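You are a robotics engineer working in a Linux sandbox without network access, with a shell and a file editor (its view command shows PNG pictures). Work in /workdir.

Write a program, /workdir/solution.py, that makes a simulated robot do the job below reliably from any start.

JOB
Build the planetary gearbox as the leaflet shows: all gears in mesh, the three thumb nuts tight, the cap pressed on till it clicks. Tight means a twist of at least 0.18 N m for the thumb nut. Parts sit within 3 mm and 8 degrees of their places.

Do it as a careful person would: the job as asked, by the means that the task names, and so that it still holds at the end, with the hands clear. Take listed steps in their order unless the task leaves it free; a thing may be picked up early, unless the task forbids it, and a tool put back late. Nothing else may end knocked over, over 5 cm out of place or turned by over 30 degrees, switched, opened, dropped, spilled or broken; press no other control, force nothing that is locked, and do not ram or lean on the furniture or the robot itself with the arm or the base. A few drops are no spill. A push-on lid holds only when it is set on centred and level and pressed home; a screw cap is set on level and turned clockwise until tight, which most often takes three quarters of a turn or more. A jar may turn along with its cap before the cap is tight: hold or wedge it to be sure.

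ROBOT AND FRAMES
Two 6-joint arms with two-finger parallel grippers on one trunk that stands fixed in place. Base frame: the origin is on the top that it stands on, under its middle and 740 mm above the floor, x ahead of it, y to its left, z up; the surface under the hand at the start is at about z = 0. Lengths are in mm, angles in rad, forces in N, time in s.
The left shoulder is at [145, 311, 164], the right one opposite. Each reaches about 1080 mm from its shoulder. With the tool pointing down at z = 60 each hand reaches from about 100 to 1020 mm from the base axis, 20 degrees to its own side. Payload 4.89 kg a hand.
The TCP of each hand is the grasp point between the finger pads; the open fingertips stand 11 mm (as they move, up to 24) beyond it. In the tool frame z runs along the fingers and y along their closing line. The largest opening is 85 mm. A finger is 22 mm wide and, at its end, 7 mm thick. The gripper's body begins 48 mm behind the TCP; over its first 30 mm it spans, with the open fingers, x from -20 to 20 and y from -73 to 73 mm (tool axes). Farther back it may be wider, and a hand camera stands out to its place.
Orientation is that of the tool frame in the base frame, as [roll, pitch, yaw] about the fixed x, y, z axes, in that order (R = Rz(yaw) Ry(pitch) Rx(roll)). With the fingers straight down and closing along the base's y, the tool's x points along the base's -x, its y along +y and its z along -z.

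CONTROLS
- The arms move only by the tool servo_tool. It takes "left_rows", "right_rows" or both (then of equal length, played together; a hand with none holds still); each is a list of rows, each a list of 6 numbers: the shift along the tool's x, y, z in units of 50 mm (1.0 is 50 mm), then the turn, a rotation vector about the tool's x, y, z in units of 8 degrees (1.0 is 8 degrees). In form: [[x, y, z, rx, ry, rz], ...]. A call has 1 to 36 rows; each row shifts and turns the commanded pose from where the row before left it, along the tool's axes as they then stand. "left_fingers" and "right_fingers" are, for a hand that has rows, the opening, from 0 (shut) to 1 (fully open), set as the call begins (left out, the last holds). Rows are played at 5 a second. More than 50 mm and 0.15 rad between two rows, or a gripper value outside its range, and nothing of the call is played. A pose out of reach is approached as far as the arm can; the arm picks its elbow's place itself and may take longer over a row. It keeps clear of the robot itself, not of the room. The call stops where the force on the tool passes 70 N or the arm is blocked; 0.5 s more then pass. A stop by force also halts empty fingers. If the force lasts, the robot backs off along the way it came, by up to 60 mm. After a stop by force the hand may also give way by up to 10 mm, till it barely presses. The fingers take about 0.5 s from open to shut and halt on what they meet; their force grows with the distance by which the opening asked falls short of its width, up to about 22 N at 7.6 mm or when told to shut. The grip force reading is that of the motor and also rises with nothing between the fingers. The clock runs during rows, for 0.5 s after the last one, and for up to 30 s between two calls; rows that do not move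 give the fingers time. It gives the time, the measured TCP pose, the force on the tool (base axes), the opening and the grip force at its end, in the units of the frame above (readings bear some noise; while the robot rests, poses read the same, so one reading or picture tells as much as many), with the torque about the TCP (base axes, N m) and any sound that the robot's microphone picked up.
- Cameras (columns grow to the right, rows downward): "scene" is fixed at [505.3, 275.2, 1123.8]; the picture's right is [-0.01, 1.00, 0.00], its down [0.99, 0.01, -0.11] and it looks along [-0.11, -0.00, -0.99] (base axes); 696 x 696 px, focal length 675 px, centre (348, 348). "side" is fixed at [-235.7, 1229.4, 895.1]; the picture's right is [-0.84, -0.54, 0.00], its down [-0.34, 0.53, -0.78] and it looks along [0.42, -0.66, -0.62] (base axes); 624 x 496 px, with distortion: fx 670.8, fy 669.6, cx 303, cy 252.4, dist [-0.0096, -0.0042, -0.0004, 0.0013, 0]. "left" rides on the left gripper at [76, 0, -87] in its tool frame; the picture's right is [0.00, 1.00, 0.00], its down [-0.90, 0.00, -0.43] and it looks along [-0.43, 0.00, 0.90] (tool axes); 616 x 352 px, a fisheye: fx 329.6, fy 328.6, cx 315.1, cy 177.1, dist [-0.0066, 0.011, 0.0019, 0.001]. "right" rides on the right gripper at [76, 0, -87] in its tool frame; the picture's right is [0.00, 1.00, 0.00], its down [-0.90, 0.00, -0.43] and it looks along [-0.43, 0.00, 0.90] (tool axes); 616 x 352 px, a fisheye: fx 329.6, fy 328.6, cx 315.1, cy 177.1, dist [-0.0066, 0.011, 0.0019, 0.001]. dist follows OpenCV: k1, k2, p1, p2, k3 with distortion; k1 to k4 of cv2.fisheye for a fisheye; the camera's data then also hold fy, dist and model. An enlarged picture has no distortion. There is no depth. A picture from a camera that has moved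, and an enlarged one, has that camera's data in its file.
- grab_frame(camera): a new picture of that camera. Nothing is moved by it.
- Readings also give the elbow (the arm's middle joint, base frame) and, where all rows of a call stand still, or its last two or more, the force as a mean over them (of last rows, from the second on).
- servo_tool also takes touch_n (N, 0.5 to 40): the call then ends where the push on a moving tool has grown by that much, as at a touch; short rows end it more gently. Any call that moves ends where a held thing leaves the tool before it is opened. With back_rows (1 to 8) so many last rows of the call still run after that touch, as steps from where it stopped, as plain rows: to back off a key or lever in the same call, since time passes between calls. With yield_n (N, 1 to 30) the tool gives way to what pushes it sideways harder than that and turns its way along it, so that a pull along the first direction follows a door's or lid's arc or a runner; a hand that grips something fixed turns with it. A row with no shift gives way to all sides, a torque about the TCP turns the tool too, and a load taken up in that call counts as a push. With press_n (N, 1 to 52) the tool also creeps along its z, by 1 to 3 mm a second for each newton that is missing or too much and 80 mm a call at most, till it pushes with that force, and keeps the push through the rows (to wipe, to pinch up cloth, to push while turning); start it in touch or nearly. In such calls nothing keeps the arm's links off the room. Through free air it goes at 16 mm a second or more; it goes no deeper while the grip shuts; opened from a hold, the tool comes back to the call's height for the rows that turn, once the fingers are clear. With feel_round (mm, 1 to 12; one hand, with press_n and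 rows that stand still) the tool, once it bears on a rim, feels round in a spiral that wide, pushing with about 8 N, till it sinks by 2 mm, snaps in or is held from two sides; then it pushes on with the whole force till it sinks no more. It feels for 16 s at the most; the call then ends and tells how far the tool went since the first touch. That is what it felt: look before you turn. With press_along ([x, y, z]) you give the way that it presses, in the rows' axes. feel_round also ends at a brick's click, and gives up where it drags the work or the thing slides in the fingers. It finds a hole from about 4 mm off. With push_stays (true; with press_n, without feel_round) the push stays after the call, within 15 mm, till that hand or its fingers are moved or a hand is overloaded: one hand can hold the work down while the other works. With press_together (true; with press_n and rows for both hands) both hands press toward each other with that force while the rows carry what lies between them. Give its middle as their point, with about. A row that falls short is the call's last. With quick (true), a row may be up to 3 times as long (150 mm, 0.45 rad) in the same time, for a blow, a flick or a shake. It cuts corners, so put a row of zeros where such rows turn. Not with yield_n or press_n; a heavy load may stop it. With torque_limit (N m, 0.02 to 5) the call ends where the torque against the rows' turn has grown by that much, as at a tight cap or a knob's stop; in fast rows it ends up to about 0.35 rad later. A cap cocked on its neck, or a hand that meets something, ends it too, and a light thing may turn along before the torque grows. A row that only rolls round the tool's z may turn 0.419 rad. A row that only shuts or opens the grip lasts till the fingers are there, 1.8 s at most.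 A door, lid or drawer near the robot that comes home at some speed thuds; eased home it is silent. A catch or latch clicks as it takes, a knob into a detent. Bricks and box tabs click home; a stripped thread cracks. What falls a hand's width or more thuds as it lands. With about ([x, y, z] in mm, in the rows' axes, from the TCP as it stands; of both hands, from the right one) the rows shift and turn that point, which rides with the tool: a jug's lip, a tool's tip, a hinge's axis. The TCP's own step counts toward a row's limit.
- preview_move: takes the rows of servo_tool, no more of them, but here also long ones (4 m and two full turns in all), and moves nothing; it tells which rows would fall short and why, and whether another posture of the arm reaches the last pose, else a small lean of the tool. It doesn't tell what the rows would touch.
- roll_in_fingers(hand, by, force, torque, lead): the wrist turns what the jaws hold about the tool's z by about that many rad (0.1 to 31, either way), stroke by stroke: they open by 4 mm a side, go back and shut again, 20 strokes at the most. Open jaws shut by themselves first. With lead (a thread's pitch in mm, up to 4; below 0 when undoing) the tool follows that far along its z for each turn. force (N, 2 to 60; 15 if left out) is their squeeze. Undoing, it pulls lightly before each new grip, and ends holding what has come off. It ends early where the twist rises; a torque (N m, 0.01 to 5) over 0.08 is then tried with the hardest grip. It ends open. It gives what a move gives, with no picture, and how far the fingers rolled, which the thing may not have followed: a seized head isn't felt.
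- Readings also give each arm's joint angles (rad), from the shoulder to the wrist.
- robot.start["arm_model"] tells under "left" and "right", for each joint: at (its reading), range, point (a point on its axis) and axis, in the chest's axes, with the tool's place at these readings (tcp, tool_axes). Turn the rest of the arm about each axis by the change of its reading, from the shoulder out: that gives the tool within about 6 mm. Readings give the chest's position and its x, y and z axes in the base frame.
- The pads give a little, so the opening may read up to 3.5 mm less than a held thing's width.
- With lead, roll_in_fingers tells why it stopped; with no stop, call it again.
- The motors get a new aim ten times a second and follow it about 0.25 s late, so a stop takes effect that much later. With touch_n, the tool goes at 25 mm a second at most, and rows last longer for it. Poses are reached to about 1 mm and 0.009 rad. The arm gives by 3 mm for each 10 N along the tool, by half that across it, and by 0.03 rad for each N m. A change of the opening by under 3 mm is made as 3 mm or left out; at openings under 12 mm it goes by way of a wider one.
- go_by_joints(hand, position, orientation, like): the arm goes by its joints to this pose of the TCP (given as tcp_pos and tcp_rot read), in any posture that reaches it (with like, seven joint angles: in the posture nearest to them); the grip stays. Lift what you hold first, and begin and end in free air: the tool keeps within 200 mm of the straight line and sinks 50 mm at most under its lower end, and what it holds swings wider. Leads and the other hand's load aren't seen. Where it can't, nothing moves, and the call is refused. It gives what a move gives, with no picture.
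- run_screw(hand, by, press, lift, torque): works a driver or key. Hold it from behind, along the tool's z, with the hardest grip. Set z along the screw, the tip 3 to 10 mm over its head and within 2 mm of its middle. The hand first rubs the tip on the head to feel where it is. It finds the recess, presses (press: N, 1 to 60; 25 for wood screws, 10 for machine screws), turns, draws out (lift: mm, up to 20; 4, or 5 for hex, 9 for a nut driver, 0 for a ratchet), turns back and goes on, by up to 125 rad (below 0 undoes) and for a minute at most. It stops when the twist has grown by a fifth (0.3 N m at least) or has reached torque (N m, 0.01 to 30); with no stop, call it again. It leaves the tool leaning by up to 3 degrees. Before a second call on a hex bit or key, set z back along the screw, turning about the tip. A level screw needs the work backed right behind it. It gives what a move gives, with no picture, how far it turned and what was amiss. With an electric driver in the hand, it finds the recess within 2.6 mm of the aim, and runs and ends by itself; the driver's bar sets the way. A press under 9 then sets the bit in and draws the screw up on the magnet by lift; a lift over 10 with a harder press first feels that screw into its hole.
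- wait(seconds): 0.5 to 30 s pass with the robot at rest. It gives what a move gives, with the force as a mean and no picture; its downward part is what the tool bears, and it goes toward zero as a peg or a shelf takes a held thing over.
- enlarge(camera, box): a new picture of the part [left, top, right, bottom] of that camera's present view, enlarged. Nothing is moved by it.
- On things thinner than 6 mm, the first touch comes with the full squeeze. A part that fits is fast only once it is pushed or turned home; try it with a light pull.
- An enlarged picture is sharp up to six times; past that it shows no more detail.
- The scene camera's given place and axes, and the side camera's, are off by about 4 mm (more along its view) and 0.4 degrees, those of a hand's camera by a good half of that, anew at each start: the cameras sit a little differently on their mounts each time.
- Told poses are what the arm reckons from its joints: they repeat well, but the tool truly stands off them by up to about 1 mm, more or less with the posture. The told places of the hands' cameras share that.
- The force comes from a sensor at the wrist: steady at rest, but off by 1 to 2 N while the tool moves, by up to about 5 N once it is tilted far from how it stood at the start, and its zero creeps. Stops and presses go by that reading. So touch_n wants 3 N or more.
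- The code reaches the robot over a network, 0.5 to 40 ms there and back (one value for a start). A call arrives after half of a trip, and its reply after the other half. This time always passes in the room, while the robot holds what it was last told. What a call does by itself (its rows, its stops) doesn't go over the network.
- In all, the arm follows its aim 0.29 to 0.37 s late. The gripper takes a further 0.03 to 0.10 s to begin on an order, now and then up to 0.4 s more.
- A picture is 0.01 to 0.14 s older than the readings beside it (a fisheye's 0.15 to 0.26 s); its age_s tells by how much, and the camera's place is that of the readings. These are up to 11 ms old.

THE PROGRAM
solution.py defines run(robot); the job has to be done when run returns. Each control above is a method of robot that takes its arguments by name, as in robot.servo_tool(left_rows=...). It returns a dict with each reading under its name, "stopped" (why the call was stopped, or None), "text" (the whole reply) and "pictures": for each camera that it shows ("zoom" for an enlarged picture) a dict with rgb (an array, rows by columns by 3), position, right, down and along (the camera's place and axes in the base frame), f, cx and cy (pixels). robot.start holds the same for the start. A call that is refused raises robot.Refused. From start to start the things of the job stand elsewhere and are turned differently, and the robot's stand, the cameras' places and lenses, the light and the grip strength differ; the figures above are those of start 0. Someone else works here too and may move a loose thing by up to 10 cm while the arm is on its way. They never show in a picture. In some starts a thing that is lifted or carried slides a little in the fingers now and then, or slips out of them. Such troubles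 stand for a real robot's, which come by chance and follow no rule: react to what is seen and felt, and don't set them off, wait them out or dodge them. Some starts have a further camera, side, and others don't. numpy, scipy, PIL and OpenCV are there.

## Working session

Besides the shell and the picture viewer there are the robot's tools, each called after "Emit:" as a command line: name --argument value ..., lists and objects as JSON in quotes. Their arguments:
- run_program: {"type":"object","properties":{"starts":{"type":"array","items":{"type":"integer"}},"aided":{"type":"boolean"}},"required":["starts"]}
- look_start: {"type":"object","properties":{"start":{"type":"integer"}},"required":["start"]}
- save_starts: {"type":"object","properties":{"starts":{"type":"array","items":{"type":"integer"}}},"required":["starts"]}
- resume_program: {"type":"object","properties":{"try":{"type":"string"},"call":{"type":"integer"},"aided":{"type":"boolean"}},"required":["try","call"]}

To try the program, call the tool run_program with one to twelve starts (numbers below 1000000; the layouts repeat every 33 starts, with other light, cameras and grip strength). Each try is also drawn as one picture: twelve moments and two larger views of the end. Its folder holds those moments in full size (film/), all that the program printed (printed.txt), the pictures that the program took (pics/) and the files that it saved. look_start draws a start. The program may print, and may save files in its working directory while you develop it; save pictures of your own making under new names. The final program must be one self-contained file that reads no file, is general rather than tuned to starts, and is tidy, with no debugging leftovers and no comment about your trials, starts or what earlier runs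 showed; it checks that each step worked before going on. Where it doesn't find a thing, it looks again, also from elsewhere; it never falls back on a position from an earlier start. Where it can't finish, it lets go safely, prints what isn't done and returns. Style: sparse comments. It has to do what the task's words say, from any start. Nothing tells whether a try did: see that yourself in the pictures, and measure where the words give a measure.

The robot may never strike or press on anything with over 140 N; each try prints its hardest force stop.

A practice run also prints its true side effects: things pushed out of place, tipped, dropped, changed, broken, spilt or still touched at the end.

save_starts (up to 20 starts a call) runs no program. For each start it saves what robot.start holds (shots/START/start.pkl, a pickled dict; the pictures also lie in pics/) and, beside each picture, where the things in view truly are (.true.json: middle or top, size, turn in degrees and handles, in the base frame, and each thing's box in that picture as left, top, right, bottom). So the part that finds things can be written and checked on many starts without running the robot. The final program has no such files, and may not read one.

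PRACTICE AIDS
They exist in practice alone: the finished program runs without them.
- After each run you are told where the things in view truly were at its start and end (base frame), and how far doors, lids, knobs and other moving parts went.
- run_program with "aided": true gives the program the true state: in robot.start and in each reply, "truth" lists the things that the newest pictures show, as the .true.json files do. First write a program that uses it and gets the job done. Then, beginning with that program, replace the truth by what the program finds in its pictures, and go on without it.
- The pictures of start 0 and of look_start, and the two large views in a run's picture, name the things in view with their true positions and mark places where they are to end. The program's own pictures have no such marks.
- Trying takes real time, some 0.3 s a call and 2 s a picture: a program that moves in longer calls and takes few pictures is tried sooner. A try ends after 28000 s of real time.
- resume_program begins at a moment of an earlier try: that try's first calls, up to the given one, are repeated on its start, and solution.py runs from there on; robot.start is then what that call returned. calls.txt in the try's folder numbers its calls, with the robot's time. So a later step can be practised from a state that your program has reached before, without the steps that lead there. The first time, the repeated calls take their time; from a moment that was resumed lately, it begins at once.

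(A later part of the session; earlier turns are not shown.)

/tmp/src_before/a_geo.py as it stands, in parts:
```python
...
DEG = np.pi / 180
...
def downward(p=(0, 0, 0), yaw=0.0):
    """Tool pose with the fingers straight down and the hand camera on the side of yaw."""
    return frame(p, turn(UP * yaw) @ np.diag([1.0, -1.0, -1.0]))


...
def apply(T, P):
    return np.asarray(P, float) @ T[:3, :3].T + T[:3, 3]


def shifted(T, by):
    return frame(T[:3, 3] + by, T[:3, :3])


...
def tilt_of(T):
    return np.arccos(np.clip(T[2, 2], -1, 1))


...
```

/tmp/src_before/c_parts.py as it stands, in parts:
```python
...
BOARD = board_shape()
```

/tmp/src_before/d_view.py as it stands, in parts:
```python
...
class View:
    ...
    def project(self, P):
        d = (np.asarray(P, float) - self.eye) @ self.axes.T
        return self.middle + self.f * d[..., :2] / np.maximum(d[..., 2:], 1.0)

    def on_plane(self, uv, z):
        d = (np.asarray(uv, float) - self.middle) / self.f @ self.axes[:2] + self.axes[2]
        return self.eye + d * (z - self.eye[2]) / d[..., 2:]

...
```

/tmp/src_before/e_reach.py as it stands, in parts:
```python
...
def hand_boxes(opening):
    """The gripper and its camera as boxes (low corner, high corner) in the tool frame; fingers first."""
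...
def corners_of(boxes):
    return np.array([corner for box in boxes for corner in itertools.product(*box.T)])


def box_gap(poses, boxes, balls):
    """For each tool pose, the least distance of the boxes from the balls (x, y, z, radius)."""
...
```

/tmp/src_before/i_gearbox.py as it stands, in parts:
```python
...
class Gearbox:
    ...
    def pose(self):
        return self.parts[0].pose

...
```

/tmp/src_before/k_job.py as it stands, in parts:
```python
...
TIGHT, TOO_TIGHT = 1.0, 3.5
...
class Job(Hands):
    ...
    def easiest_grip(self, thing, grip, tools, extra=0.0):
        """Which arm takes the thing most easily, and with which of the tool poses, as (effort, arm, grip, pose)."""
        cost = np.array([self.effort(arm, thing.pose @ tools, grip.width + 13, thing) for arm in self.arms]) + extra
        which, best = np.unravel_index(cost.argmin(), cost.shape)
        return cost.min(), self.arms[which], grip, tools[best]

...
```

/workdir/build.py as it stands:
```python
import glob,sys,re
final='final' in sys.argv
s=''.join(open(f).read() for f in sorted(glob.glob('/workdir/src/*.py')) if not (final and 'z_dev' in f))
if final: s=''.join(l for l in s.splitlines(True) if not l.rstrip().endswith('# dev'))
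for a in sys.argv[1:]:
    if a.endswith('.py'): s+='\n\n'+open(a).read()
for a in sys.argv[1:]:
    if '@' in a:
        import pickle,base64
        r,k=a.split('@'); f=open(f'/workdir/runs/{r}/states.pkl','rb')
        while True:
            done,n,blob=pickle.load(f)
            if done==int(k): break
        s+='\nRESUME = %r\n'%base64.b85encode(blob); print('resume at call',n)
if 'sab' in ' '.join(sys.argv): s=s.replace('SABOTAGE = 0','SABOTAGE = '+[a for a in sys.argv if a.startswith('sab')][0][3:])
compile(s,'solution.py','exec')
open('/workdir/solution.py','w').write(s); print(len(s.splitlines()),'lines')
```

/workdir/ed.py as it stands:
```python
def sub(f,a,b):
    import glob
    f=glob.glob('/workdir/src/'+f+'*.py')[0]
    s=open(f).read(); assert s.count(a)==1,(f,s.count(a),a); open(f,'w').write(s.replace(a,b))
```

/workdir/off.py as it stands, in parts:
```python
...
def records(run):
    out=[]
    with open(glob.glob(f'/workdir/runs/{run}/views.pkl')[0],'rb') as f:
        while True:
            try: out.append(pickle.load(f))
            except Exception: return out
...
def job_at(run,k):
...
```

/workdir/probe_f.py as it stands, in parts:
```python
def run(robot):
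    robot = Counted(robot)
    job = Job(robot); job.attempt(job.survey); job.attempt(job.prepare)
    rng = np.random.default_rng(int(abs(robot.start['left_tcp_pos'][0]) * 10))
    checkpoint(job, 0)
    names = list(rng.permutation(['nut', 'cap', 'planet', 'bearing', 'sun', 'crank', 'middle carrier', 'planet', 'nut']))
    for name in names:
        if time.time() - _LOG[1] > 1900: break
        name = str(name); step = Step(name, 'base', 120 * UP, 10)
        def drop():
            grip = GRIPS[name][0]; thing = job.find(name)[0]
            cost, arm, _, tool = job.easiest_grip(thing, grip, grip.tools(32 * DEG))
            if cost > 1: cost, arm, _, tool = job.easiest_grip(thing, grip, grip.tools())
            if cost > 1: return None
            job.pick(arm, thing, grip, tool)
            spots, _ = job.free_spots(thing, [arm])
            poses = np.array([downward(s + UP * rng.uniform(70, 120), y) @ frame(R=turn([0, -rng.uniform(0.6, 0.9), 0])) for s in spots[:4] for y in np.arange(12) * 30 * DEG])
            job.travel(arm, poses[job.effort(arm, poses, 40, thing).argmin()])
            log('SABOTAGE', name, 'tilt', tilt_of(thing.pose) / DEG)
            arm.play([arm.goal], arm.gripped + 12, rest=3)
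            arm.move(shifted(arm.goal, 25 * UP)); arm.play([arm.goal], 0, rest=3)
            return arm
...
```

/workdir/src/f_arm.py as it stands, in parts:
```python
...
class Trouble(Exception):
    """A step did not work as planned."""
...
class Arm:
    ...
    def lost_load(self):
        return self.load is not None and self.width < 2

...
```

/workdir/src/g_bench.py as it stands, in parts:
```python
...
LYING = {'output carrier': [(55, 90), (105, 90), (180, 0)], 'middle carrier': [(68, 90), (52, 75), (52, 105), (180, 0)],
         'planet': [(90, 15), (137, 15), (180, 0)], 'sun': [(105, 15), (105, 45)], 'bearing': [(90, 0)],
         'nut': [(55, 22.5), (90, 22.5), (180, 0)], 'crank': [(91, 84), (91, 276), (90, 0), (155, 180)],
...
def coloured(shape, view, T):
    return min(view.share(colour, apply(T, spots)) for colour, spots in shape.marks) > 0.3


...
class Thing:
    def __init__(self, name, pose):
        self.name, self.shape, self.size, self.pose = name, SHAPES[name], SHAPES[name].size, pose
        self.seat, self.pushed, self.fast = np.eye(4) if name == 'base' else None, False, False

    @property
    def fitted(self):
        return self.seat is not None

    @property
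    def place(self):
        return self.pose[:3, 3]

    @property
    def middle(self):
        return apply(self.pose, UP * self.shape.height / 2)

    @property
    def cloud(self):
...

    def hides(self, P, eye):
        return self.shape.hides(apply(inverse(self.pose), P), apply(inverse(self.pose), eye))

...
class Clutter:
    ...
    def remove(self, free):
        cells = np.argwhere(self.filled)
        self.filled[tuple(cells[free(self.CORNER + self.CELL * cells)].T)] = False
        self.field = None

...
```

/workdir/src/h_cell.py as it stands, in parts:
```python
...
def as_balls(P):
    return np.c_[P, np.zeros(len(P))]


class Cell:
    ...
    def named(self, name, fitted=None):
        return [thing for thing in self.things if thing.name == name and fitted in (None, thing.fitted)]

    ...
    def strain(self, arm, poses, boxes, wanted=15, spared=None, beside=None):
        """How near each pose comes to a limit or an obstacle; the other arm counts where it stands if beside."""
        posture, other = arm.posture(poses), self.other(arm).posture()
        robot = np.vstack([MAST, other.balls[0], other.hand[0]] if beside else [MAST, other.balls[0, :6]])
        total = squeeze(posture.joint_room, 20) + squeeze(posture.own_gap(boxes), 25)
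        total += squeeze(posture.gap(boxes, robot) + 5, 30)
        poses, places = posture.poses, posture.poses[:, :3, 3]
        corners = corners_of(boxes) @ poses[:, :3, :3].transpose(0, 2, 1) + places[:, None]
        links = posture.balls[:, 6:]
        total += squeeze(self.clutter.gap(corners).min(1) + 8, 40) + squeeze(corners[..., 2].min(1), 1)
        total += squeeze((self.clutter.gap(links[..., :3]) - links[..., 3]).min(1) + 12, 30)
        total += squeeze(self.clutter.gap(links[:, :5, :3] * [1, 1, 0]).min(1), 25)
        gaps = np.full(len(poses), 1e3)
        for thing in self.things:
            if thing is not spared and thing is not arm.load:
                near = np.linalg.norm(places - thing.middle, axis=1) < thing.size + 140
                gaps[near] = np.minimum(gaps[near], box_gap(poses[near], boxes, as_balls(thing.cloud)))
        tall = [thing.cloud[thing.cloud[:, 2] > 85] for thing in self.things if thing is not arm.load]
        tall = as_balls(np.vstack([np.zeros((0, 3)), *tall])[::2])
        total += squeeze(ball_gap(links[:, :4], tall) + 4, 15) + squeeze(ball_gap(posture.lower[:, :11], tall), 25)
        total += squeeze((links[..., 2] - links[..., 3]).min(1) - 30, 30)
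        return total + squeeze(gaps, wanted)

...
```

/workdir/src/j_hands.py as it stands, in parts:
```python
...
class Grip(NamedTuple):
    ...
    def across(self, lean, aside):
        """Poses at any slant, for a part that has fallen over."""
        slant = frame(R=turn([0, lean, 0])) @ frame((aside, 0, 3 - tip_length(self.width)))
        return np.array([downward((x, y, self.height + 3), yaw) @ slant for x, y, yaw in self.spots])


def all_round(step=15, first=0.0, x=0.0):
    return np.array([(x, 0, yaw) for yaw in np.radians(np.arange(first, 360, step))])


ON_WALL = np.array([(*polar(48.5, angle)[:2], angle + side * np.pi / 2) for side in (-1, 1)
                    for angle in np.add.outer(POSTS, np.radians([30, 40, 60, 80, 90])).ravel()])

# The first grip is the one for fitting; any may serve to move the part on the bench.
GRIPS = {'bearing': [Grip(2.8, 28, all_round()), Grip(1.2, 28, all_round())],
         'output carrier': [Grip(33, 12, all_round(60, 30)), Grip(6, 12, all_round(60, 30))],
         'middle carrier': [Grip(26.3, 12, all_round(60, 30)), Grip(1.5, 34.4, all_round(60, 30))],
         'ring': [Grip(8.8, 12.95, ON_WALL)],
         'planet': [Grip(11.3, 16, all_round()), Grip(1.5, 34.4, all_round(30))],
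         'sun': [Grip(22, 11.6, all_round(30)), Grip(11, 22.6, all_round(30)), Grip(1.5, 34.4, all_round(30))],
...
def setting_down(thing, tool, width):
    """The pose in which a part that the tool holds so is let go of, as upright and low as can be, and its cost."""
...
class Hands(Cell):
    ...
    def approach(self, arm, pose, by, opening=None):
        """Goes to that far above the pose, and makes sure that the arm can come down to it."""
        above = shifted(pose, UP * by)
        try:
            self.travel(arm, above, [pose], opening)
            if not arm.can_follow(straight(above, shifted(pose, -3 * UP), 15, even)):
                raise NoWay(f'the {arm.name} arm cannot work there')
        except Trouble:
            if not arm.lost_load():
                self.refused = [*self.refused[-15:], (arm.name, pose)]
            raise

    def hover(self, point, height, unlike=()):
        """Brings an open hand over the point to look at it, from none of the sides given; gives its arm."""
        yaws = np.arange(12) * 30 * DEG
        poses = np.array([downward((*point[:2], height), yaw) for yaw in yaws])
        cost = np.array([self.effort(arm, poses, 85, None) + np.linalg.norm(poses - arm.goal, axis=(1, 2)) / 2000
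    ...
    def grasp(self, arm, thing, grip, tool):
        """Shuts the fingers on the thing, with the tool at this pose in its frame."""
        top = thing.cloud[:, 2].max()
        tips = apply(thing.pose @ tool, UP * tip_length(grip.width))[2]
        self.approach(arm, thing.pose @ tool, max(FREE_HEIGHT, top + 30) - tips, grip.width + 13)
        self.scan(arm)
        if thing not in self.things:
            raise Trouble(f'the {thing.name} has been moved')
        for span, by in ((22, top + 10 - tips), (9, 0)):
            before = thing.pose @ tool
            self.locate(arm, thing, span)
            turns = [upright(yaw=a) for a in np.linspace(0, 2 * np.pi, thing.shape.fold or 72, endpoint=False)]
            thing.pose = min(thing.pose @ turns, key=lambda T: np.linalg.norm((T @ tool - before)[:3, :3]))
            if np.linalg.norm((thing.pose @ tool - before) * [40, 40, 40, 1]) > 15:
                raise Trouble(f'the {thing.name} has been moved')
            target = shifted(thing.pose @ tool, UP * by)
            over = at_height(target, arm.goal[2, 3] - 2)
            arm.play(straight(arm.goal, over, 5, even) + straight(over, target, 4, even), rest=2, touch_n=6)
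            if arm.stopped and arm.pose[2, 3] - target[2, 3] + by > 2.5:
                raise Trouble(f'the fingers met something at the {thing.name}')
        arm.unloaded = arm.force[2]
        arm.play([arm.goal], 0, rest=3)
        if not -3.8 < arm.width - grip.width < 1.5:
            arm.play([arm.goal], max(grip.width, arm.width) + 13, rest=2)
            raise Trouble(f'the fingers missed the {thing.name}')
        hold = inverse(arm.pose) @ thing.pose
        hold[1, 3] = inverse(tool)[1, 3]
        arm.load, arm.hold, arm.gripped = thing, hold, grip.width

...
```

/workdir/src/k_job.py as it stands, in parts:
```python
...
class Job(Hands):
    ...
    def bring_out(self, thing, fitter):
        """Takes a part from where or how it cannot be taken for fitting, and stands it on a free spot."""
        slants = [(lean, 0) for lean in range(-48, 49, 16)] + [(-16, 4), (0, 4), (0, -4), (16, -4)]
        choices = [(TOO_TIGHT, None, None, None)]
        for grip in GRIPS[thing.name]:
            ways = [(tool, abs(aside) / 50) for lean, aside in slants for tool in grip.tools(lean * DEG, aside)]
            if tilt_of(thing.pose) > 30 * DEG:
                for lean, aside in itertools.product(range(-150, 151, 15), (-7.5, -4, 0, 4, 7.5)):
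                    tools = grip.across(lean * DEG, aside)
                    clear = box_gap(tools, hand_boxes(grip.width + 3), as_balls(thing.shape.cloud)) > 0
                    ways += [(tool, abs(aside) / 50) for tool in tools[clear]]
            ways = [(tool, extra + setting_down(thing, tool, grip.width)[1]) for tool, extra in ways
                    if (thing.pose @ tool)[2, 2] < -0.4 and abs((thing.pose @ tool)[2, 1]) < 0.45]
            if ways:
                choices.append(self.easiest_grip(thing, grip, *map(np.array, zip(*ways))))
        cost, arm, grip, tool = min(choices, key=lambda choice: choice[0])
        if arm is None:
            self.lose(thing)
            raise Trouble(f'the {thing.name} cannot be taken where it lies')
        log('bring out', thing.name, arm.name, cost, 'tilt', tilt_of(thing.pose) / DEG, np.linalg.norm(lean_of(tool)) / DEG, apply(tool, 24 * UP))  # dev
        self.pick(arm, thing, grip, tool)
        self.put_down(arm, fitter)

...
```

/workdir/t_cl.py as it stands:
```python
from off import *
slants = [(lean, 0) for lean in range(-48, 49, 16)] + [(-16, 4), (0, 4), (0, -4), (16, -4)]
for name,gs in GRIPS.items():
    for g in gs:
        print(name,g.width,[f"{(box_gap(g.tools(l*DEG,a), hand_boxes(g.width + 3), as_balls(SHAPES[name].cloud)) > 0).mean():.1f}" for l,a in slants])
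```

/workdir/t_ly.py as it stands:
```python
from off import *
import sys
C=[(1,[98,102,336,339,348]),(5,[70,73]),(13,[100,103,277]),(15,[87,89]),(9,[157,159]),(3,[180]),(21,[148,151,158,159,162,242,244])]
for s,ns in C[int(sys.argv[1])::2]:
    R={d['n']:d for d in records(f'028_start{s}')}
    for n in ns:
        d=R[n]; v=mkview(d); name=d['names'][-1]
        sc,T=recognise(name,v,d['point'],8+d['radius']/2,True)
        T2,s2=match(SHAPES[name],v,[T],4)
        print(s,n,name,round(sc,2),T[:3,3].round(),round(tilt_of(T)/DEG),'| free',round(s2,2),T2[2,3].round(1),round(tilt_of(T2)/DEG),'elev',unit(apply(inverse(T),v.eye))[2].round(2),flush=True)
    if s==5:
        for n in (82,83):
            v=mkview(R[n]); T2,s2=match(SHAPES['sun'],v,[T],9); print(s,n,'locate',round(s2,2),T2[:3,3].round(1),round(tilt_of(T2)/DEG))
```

```bash
cd /workdir && cat > /tmp/e6.py <<'EOF'
from ed import sub
sub('g_', "'sun': [(105, 15), (105, 45)]", "'sun': [(106, 15), (106, 45)]")
sub('g_', '''    def hides(self, P, eye):
        return self.shape.hides(apply(inverse''', '''    @property
    def bulk(self):
        return np.vstack([self.cloud, apply(self.pose, BOARD.cloud)]) if self.name == 'base' else self.cloud

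    def hides(self, P, eye):
        return self.shape.hides(apply(inverse''')
sub('h_', "box_gap(poses[near], boxes, as_balls(thing.cloud))", "box_gap(poses[near], boxes, as_balls(thing.bulk))")
sub('j_', '''            if not arm.lost_load():
                self.refused = [*self.refused[-15:], (arm.name, pose)]
            raise
''', '''            if not arm.lost_load():
                self.shun(arm, pose)
            raise

    def shun(self, arm, pose):
        """Notes a pose that has led to trouble, so that others are preferred."""
        self.refused = [*self.refused[-15:], (arm.name, pose)]
''')
sub('j_', '''                raise Trouble(f'the fingers met something''', '''                self.shun(arm, before)
                raise Trouble(f'the fingers met something''')
sub('j_', '''            raise Trouble(f'the fingers missed''', '''            self.shun(arm, before)
            raise Trouble(f'the fingers missed''')
sub('k_', '''        slants = [(lean, 0) for lean in range(-48, 49, 16)] + [(-16, 4), (0, 4), (0, -4), (16, -4)]
        choices = [(TOO_TIGHT, None, None, None)]
        for grip in GRIPS[thing.name]:
            ways = [(tool, abs(aside) / 50) for lean, aside in slants for tool in grip.tools(lean * DEG, aside)]
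            if tilt_of(thing.pose) > 30 * DEG:
                for lean, aside in itertools.product(range(-150, 151, 15), (-7.5, -4, 0, 4, 7.5)):
                    tools = grip.across(lean * DEG, aside)
                    clear = box_gap(tools, hand_boxes(grip.width + 3), as_balls(thing.shape.cloud)) > 0
                    ways += [(tool, abs(aside) / 50) for tool in tools[clear]]
            ways = [(tool, extra + setting_down(thing, tool, grip.width)[1]) for tool, extra in ways
                    if (thing.pose @ tool)[2, 2] < -0.4 and abs((thing.pose @ tool)[2, 1]) < 0.45]
            if ways:
''', '''        choices = [(TOO_TIGHT, None, None, None)]
        for grip in GRIPS[thing.name]:
            ways = list(grip.ways_to_move(thing))
            if ways:
''')
sub('j_', '''        return np.array([downward((x, y, self.height + 3), yaw) @ slant for x, y, yaw in self.spots])
''', '''        return np.array([downward((x, y, self.height + 3), yaw) @ slant for x, y, yaw in self.spots])

    def ways_to_move(self, thing):
        """The poses that come from above to the thing as it lies, each with its cost."""
        slants = [(self.tools, lean, 0) for lean in range(-48, 49, 16)]
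        slants += [(self.tools, lean, aside) for lean, aside in [(-16, 4), (0, 4), (0, -4), (16, -4)]]
        if tilt_of(thing.pose) > 30 * DEG:
            slants += itertools.product([self.across], range(-150, 151, 15), (-7.5, -4, 0, 4, 7.5))
        for poses, lean, aside in slants:
            tools = poses(lean * DEG, aside)
            _, closing, pointing, _ = (thing.pose @ tools)[:, 2].T
            clear = box_gap(tools, hand_boxes(self.width + 3), as_balls(thing.shape.cloud)) > 0
            for tool in tools[clear & (pointing < -0.4) & (abs(closing) < 0.45)]:
                yield tool, abs(aside) / 50 + setting_down(thing, tool, self.width)[1]
''')
EOF
PYTHONPATH=. python3 /tmp/e6.py; python3 t_right.py 4 2>&1 | grep -E "carrier 180|crank|sun|Error|line" > /tmp/a.txt & python3 t_right.py 5 2>&1 | grep -E "carrier 180|crank|sun|Error|line" > /tmp/b.txt; wait; cat /tmp/a.txt /tmp/b.txt
cat > t_cr.py <<'EOF'
from off import *
j=job_at('028_start1',0); R={d['n']:d for d in records('028_start1')}
j.things.remove(j.named('crank')[0])
for n in (336,339,348):
    th=Thing('crank',R[n]['pose']); print(n,tilt_of(th.pose)/DEG,th.pose[2,:3],apply(th.pose,(36,0,15)))
    for g in GRIPS['crank']:
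        w=list(g.ways_to_move(th))
        if w:
            c,a,_,t=j.easiest_grip(th,g,*map(np.array,zip(*w))); print('  ',g.width,len(w),c,(th.pose@t)[2],apply(th.pose@t,corners_of(hand_boxes(g.width+13)))[:,2].min())
EOF
python3 t_cr.py
```

```text
output carrier 180 0 [w12 pick60 rel120 tilt75 fall0] [w12 pick60 rel120 tilt75 fall0] [w12 pick60 rel120 tilt75 fall0] [w12 pick60 rel120 tilt75 fall0] [w12 pick60 rel120 tilt75 fall0] 0.3s
middle carrier 180 0 [w34 pick60 rel120 tilt75 fall0] [w34 pick60 rel120 tilt75 fall0] [w34 pick60 rel120 tilt75 fall0] [w34 pick60 rel120 tilt75 fall0] [w34 pick60 rel120 tilt75 fall0] 0.3s
sun 106 15 [w34 pick48 rel60 tilt15 fall3] [w34 pick48 rel60 tilt15 fall3] [w34 pick48 rel60 tilt15 fall3] [w34 pick48 rel60 tilt15 fall3] [w34 pick48 rel60 tilt15 fall3] 0.5s
sun 106 45 [w34 pick22 rel90 tilt45 fall0] [w34 pick48 rel60 tilt15 fall3] [w34 pick22 rel90 tilt45 fall0] [w34 pick48 rel60 tilt15 fall3] [w34 pick48 rel60 tilt15 fall3] 0.5s
crank 91 84 [w14 pick6 rel90 tilt45 fall0] [w14 pick61 rel30 tilt0 fall0] [w14 pick6 rel90 tilt45 fall0] [w14 pick6 rel90 tilt45 fall0] [w14 pick6 rel90 tilt45 fall0] 0.3s
crank 91 276 [w14 pick6 rel90 tilt45 fall0] [w14 pick6 rel90 tilt45 fall0] [w14 pick6 rel90 tilt45 fall0] [w14 pick6 rel90 tilt45 fall0] [w14 pick6 rel90 tilt45 fall0] 0.3s
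crank 90 0 [w22 pick58 rel32 tilt0 fall0] [w22 pick60 rel30 tilt0 fall3] [w22 pick58 rel32 tilt0 fall0] [w22 pick58 rel32 tilt0 fall0] [w22 pick58 rel32 tilt0 fall0] 0.3s
crank 155 180 [w22 pick35 rel120 tilt75 fall0] [w14 pick50 rel105 tilt60 fall0] [w22 pick5 rel150 tilt105 fall0] [w14 pick50 rel105 tilt60 fall0] [w22 pick20 rel135 tilt90 fall0] 0.4s
output carrier 180 0 [w12 pick60 rel120 tilt75 fall0] [w12 pick60 rel120 tilt75 fall0] [w12 pick60 rel120 tilt75 fall0] [w12 pick60 rel120 tilt75 fall0] [w12 pick60 rel120 tilt75 fall0] 0.3s
middle carrier 180 0 [w34 pick60 rel120 tilt75 fall0] [w34 pick60 rel120 tilt75 fall0] [w34 pick60 rel120 tilt75 fall0] [w34 pick60 rel120 tilt75 fall0] [w34 pick60 rel120 tilt75 fall0] 0.3s
sun 106 15 [w34 pick48 rel60 tilt15 fall3] [w34 pick34 rel75 tilt30 fall0] [w12 pick14 rel105 tilt60 fall0] [w34 pick48 rel60 tilt15 fall3] [w34 pick34 rel75 tilt30 fall0] 0.5s
sun 106 45 [w34 pick48 rel60 tilt15 fall3] [w34 pick48 rel60 tilt15 fall3] [w34 pick48 rel60 tilt15 fall3] [w34 pick34 rel75 tilt30 fall0] [w34 pick34 rel75 tilt30 fall0] 0.5s
crank 91 84 [w14 pick6 rel90 tilt45 fall0] [w14 pick61 rel30 tilt0 fall0] [w14 pick6 rel90 tilt45 fall0] [w14 pick6 rel90 tilt45 fall0] [w14 pick6 rel90 tilt45 fall0] 0.3s
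crank 91 276 [w14 pick6 rel90 tilt45 fall0] [w14 pick6 rel90 tilt45 fall0] [w14 pick61 rel30 tilt0 fall0] [w14 pick61 rel30 tilt0 fall0] [w14 pick61 rel30 tilt0 fall0] 0.3s
crank 90 0 [w22 pick42 rel48 tilt0 fall0] [w22 pick58 rel32 tilt0 fall0] [w22 pick58 rel32 tilt0 fall0] [w22 pick58 rel32 tilt0 fall0] [w22 pick42 rel48 tilt0 fall0] 0.4s
crank 155 180 [w22 pick50 rel105 tilt60 fall0] [w14 pick50 rel105 tilt60 fall0] [w14 pick50 rel105 tilt60 fall0] [w22 pick50 rel105 tilt60 fall0] [w14 pick50 rel105 tilt60 fall0] 0.4s
336 92.55669727402794 [-0.19 -0.98 -0.04] [ 524.2  -226.92    3.71]
   14 130 4.9516840684601995 [ 0.04 -0.07 -1.   24.3 ] -0.8711562817454421
339 89.27200139178507 [-0.11 -0.99  0.01] [ 522.51 -229.04    7.41]
   14 130 1.5770751787306059 [-0.01  0.11 -0.99 28.16] 2.44941779309222
348 96.92300114121248 [-0.22 -0.97 -0.12] [ 538.12 -304.08    1.8 ]
   14 68 11.045140707302394 [ 0.14  0.04 -0.99 23.46] -2.068824552456391
```

```bash
cd /workdir && cat > /tmp/e7.py <<'EOF'
from ed import sub
sub('g_', '''def recognise(name, view, point, span, may_lie=False):
''', '''def on_bench(shape, view, T):
    """Slides a pose along the line of sight until the part touches the bench."""
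    lowest = min(apply(T, shape.points), key=lambda point: point[2])
    return shifted(T, view.on_plane(view.project(lowest), 0) - lowest)


def recognise(name, view, point, span, may_lie=False):
''')
sub('g_', "results.append((score * coloured(shape, view, T), T))", "results.append((score * coloured(shape, view, T), on_bench(shape, view, T) if tilt else T))")
EOF
PYTHONPATH=. python3 /tmp/e7.py
sed -i "s/\['nut', 'cap', 'planet', 'bearing', 'sun', 'crank', 'middle carrier', 'planet', 'nut'\]/['nut', 'cap', 'planet', 'bearing', 'sun', 'crank', 'middle carrier', 'output carrier', 'nut']/; s/rng.uniform(70, 120)/rng.uniform(*((45, 60) if name in ('nut', 'planet') else (70, 120)))/; s/0\]) \* 10))/0]) * 10) + 1)/" probe_f.py; grep -n "uniform\|default_rng" probe_f.py | cut -c1-200
(OFFLINE=1 python3 dry.py 0 4 6 8 > /tmp/a.txt 2>&1 & OFFLINE=1 python3 dry.py 10 22 26 28 > /tmp/b.txt 2>&1; wait); grep -c FAILED /tmp/a.txt /tmp/b.txt; cut -c1-120 /tmp/a.txt /tmp/b.txt; python3 t_ly.py 0 2>&1 | grep -E "crank|rror"; python3 build.py probe_f.py
```

```text
4:    rng = np.random.default_rng(int(abs(robot.start['left_tcp_pos'][0]) * 10) + 1)
17:            poses = np.array([downward(s + UP * rng.uniform(*((45, 60) if name in ('nut', 'planet') else (70, 120))), y) @ frame(R=turn([0, -rng.uniform(0.6, 0.9), 0])) for s in spots[:4] for y in 
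/tmp/a.txt:0
/tmp/b.txt:0
0 14s 7:TROUBLE the right arm has no clear way | 7:bring out ring left 0.09 tilt 0.0 16.0 [-19. -45.  12.] | 7:travel le
4 15s 16:travel right [ 614. -210.   99.] yaw -142.83 extra 0.4 21 | 16:travel right [280. -33. 181.] yaw 110.71 extra 0
6 12s 18:bring out cap left 0.45 tilt 0.0 16.0 [0. 1. 5.]
8 14s 10:bring out planet right 0.2 tilt 0.0 32.0 [-5. -1. 17.] | 13:bring out bearing left 0.48 tilt 0.0 48.0 [-2.  6. 
10 10s 13:bring out bearing left 0.44 tilt 0.0 48.0 [-6. -2.  9.]
22 14s 0:bring out bearing left 0.12 tilt 0.0 16.0 [1. 3. 5.] | 1:bring out output carrier right 0.3 tilt 54.13 32.0 [ 0
26 15s 9:bring out planet left 0.31 tilt 0.0 16.0 [-1. -3. 14.] | 10:bring out planet right 0.16 tilt 0.0 16.0 [-1.  3. 
28 11s 13:bring out bearing left 0.33 tilt 0.0 32.0 [1. 5. 8.] | 17:bring out crank right 0.11 tilt 0.0 0.0 [36.  0. 12.
1 336 crank 0.78 [ 489. -212.   12.] 92 | free 0.8 10.3 92 elev 0.11
1 339 crank 0.75 [ 487. -213.   11.] 90 | free 0.74 15.7 89 elev -0.01
1 348 crank 0.75 [ 573. -288.   19.] 97 | free 0.75 16.0 96 elev -0.29
21 242 crank 0.37 [ 442. -237.    0.] 0 | free 0.38 7.7 3 elev 0.98
21 244 crank 0.87 [ 441. -229.   43.] 90 | free 0.87 41.0 90 elev -0.02
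2087 lines
```

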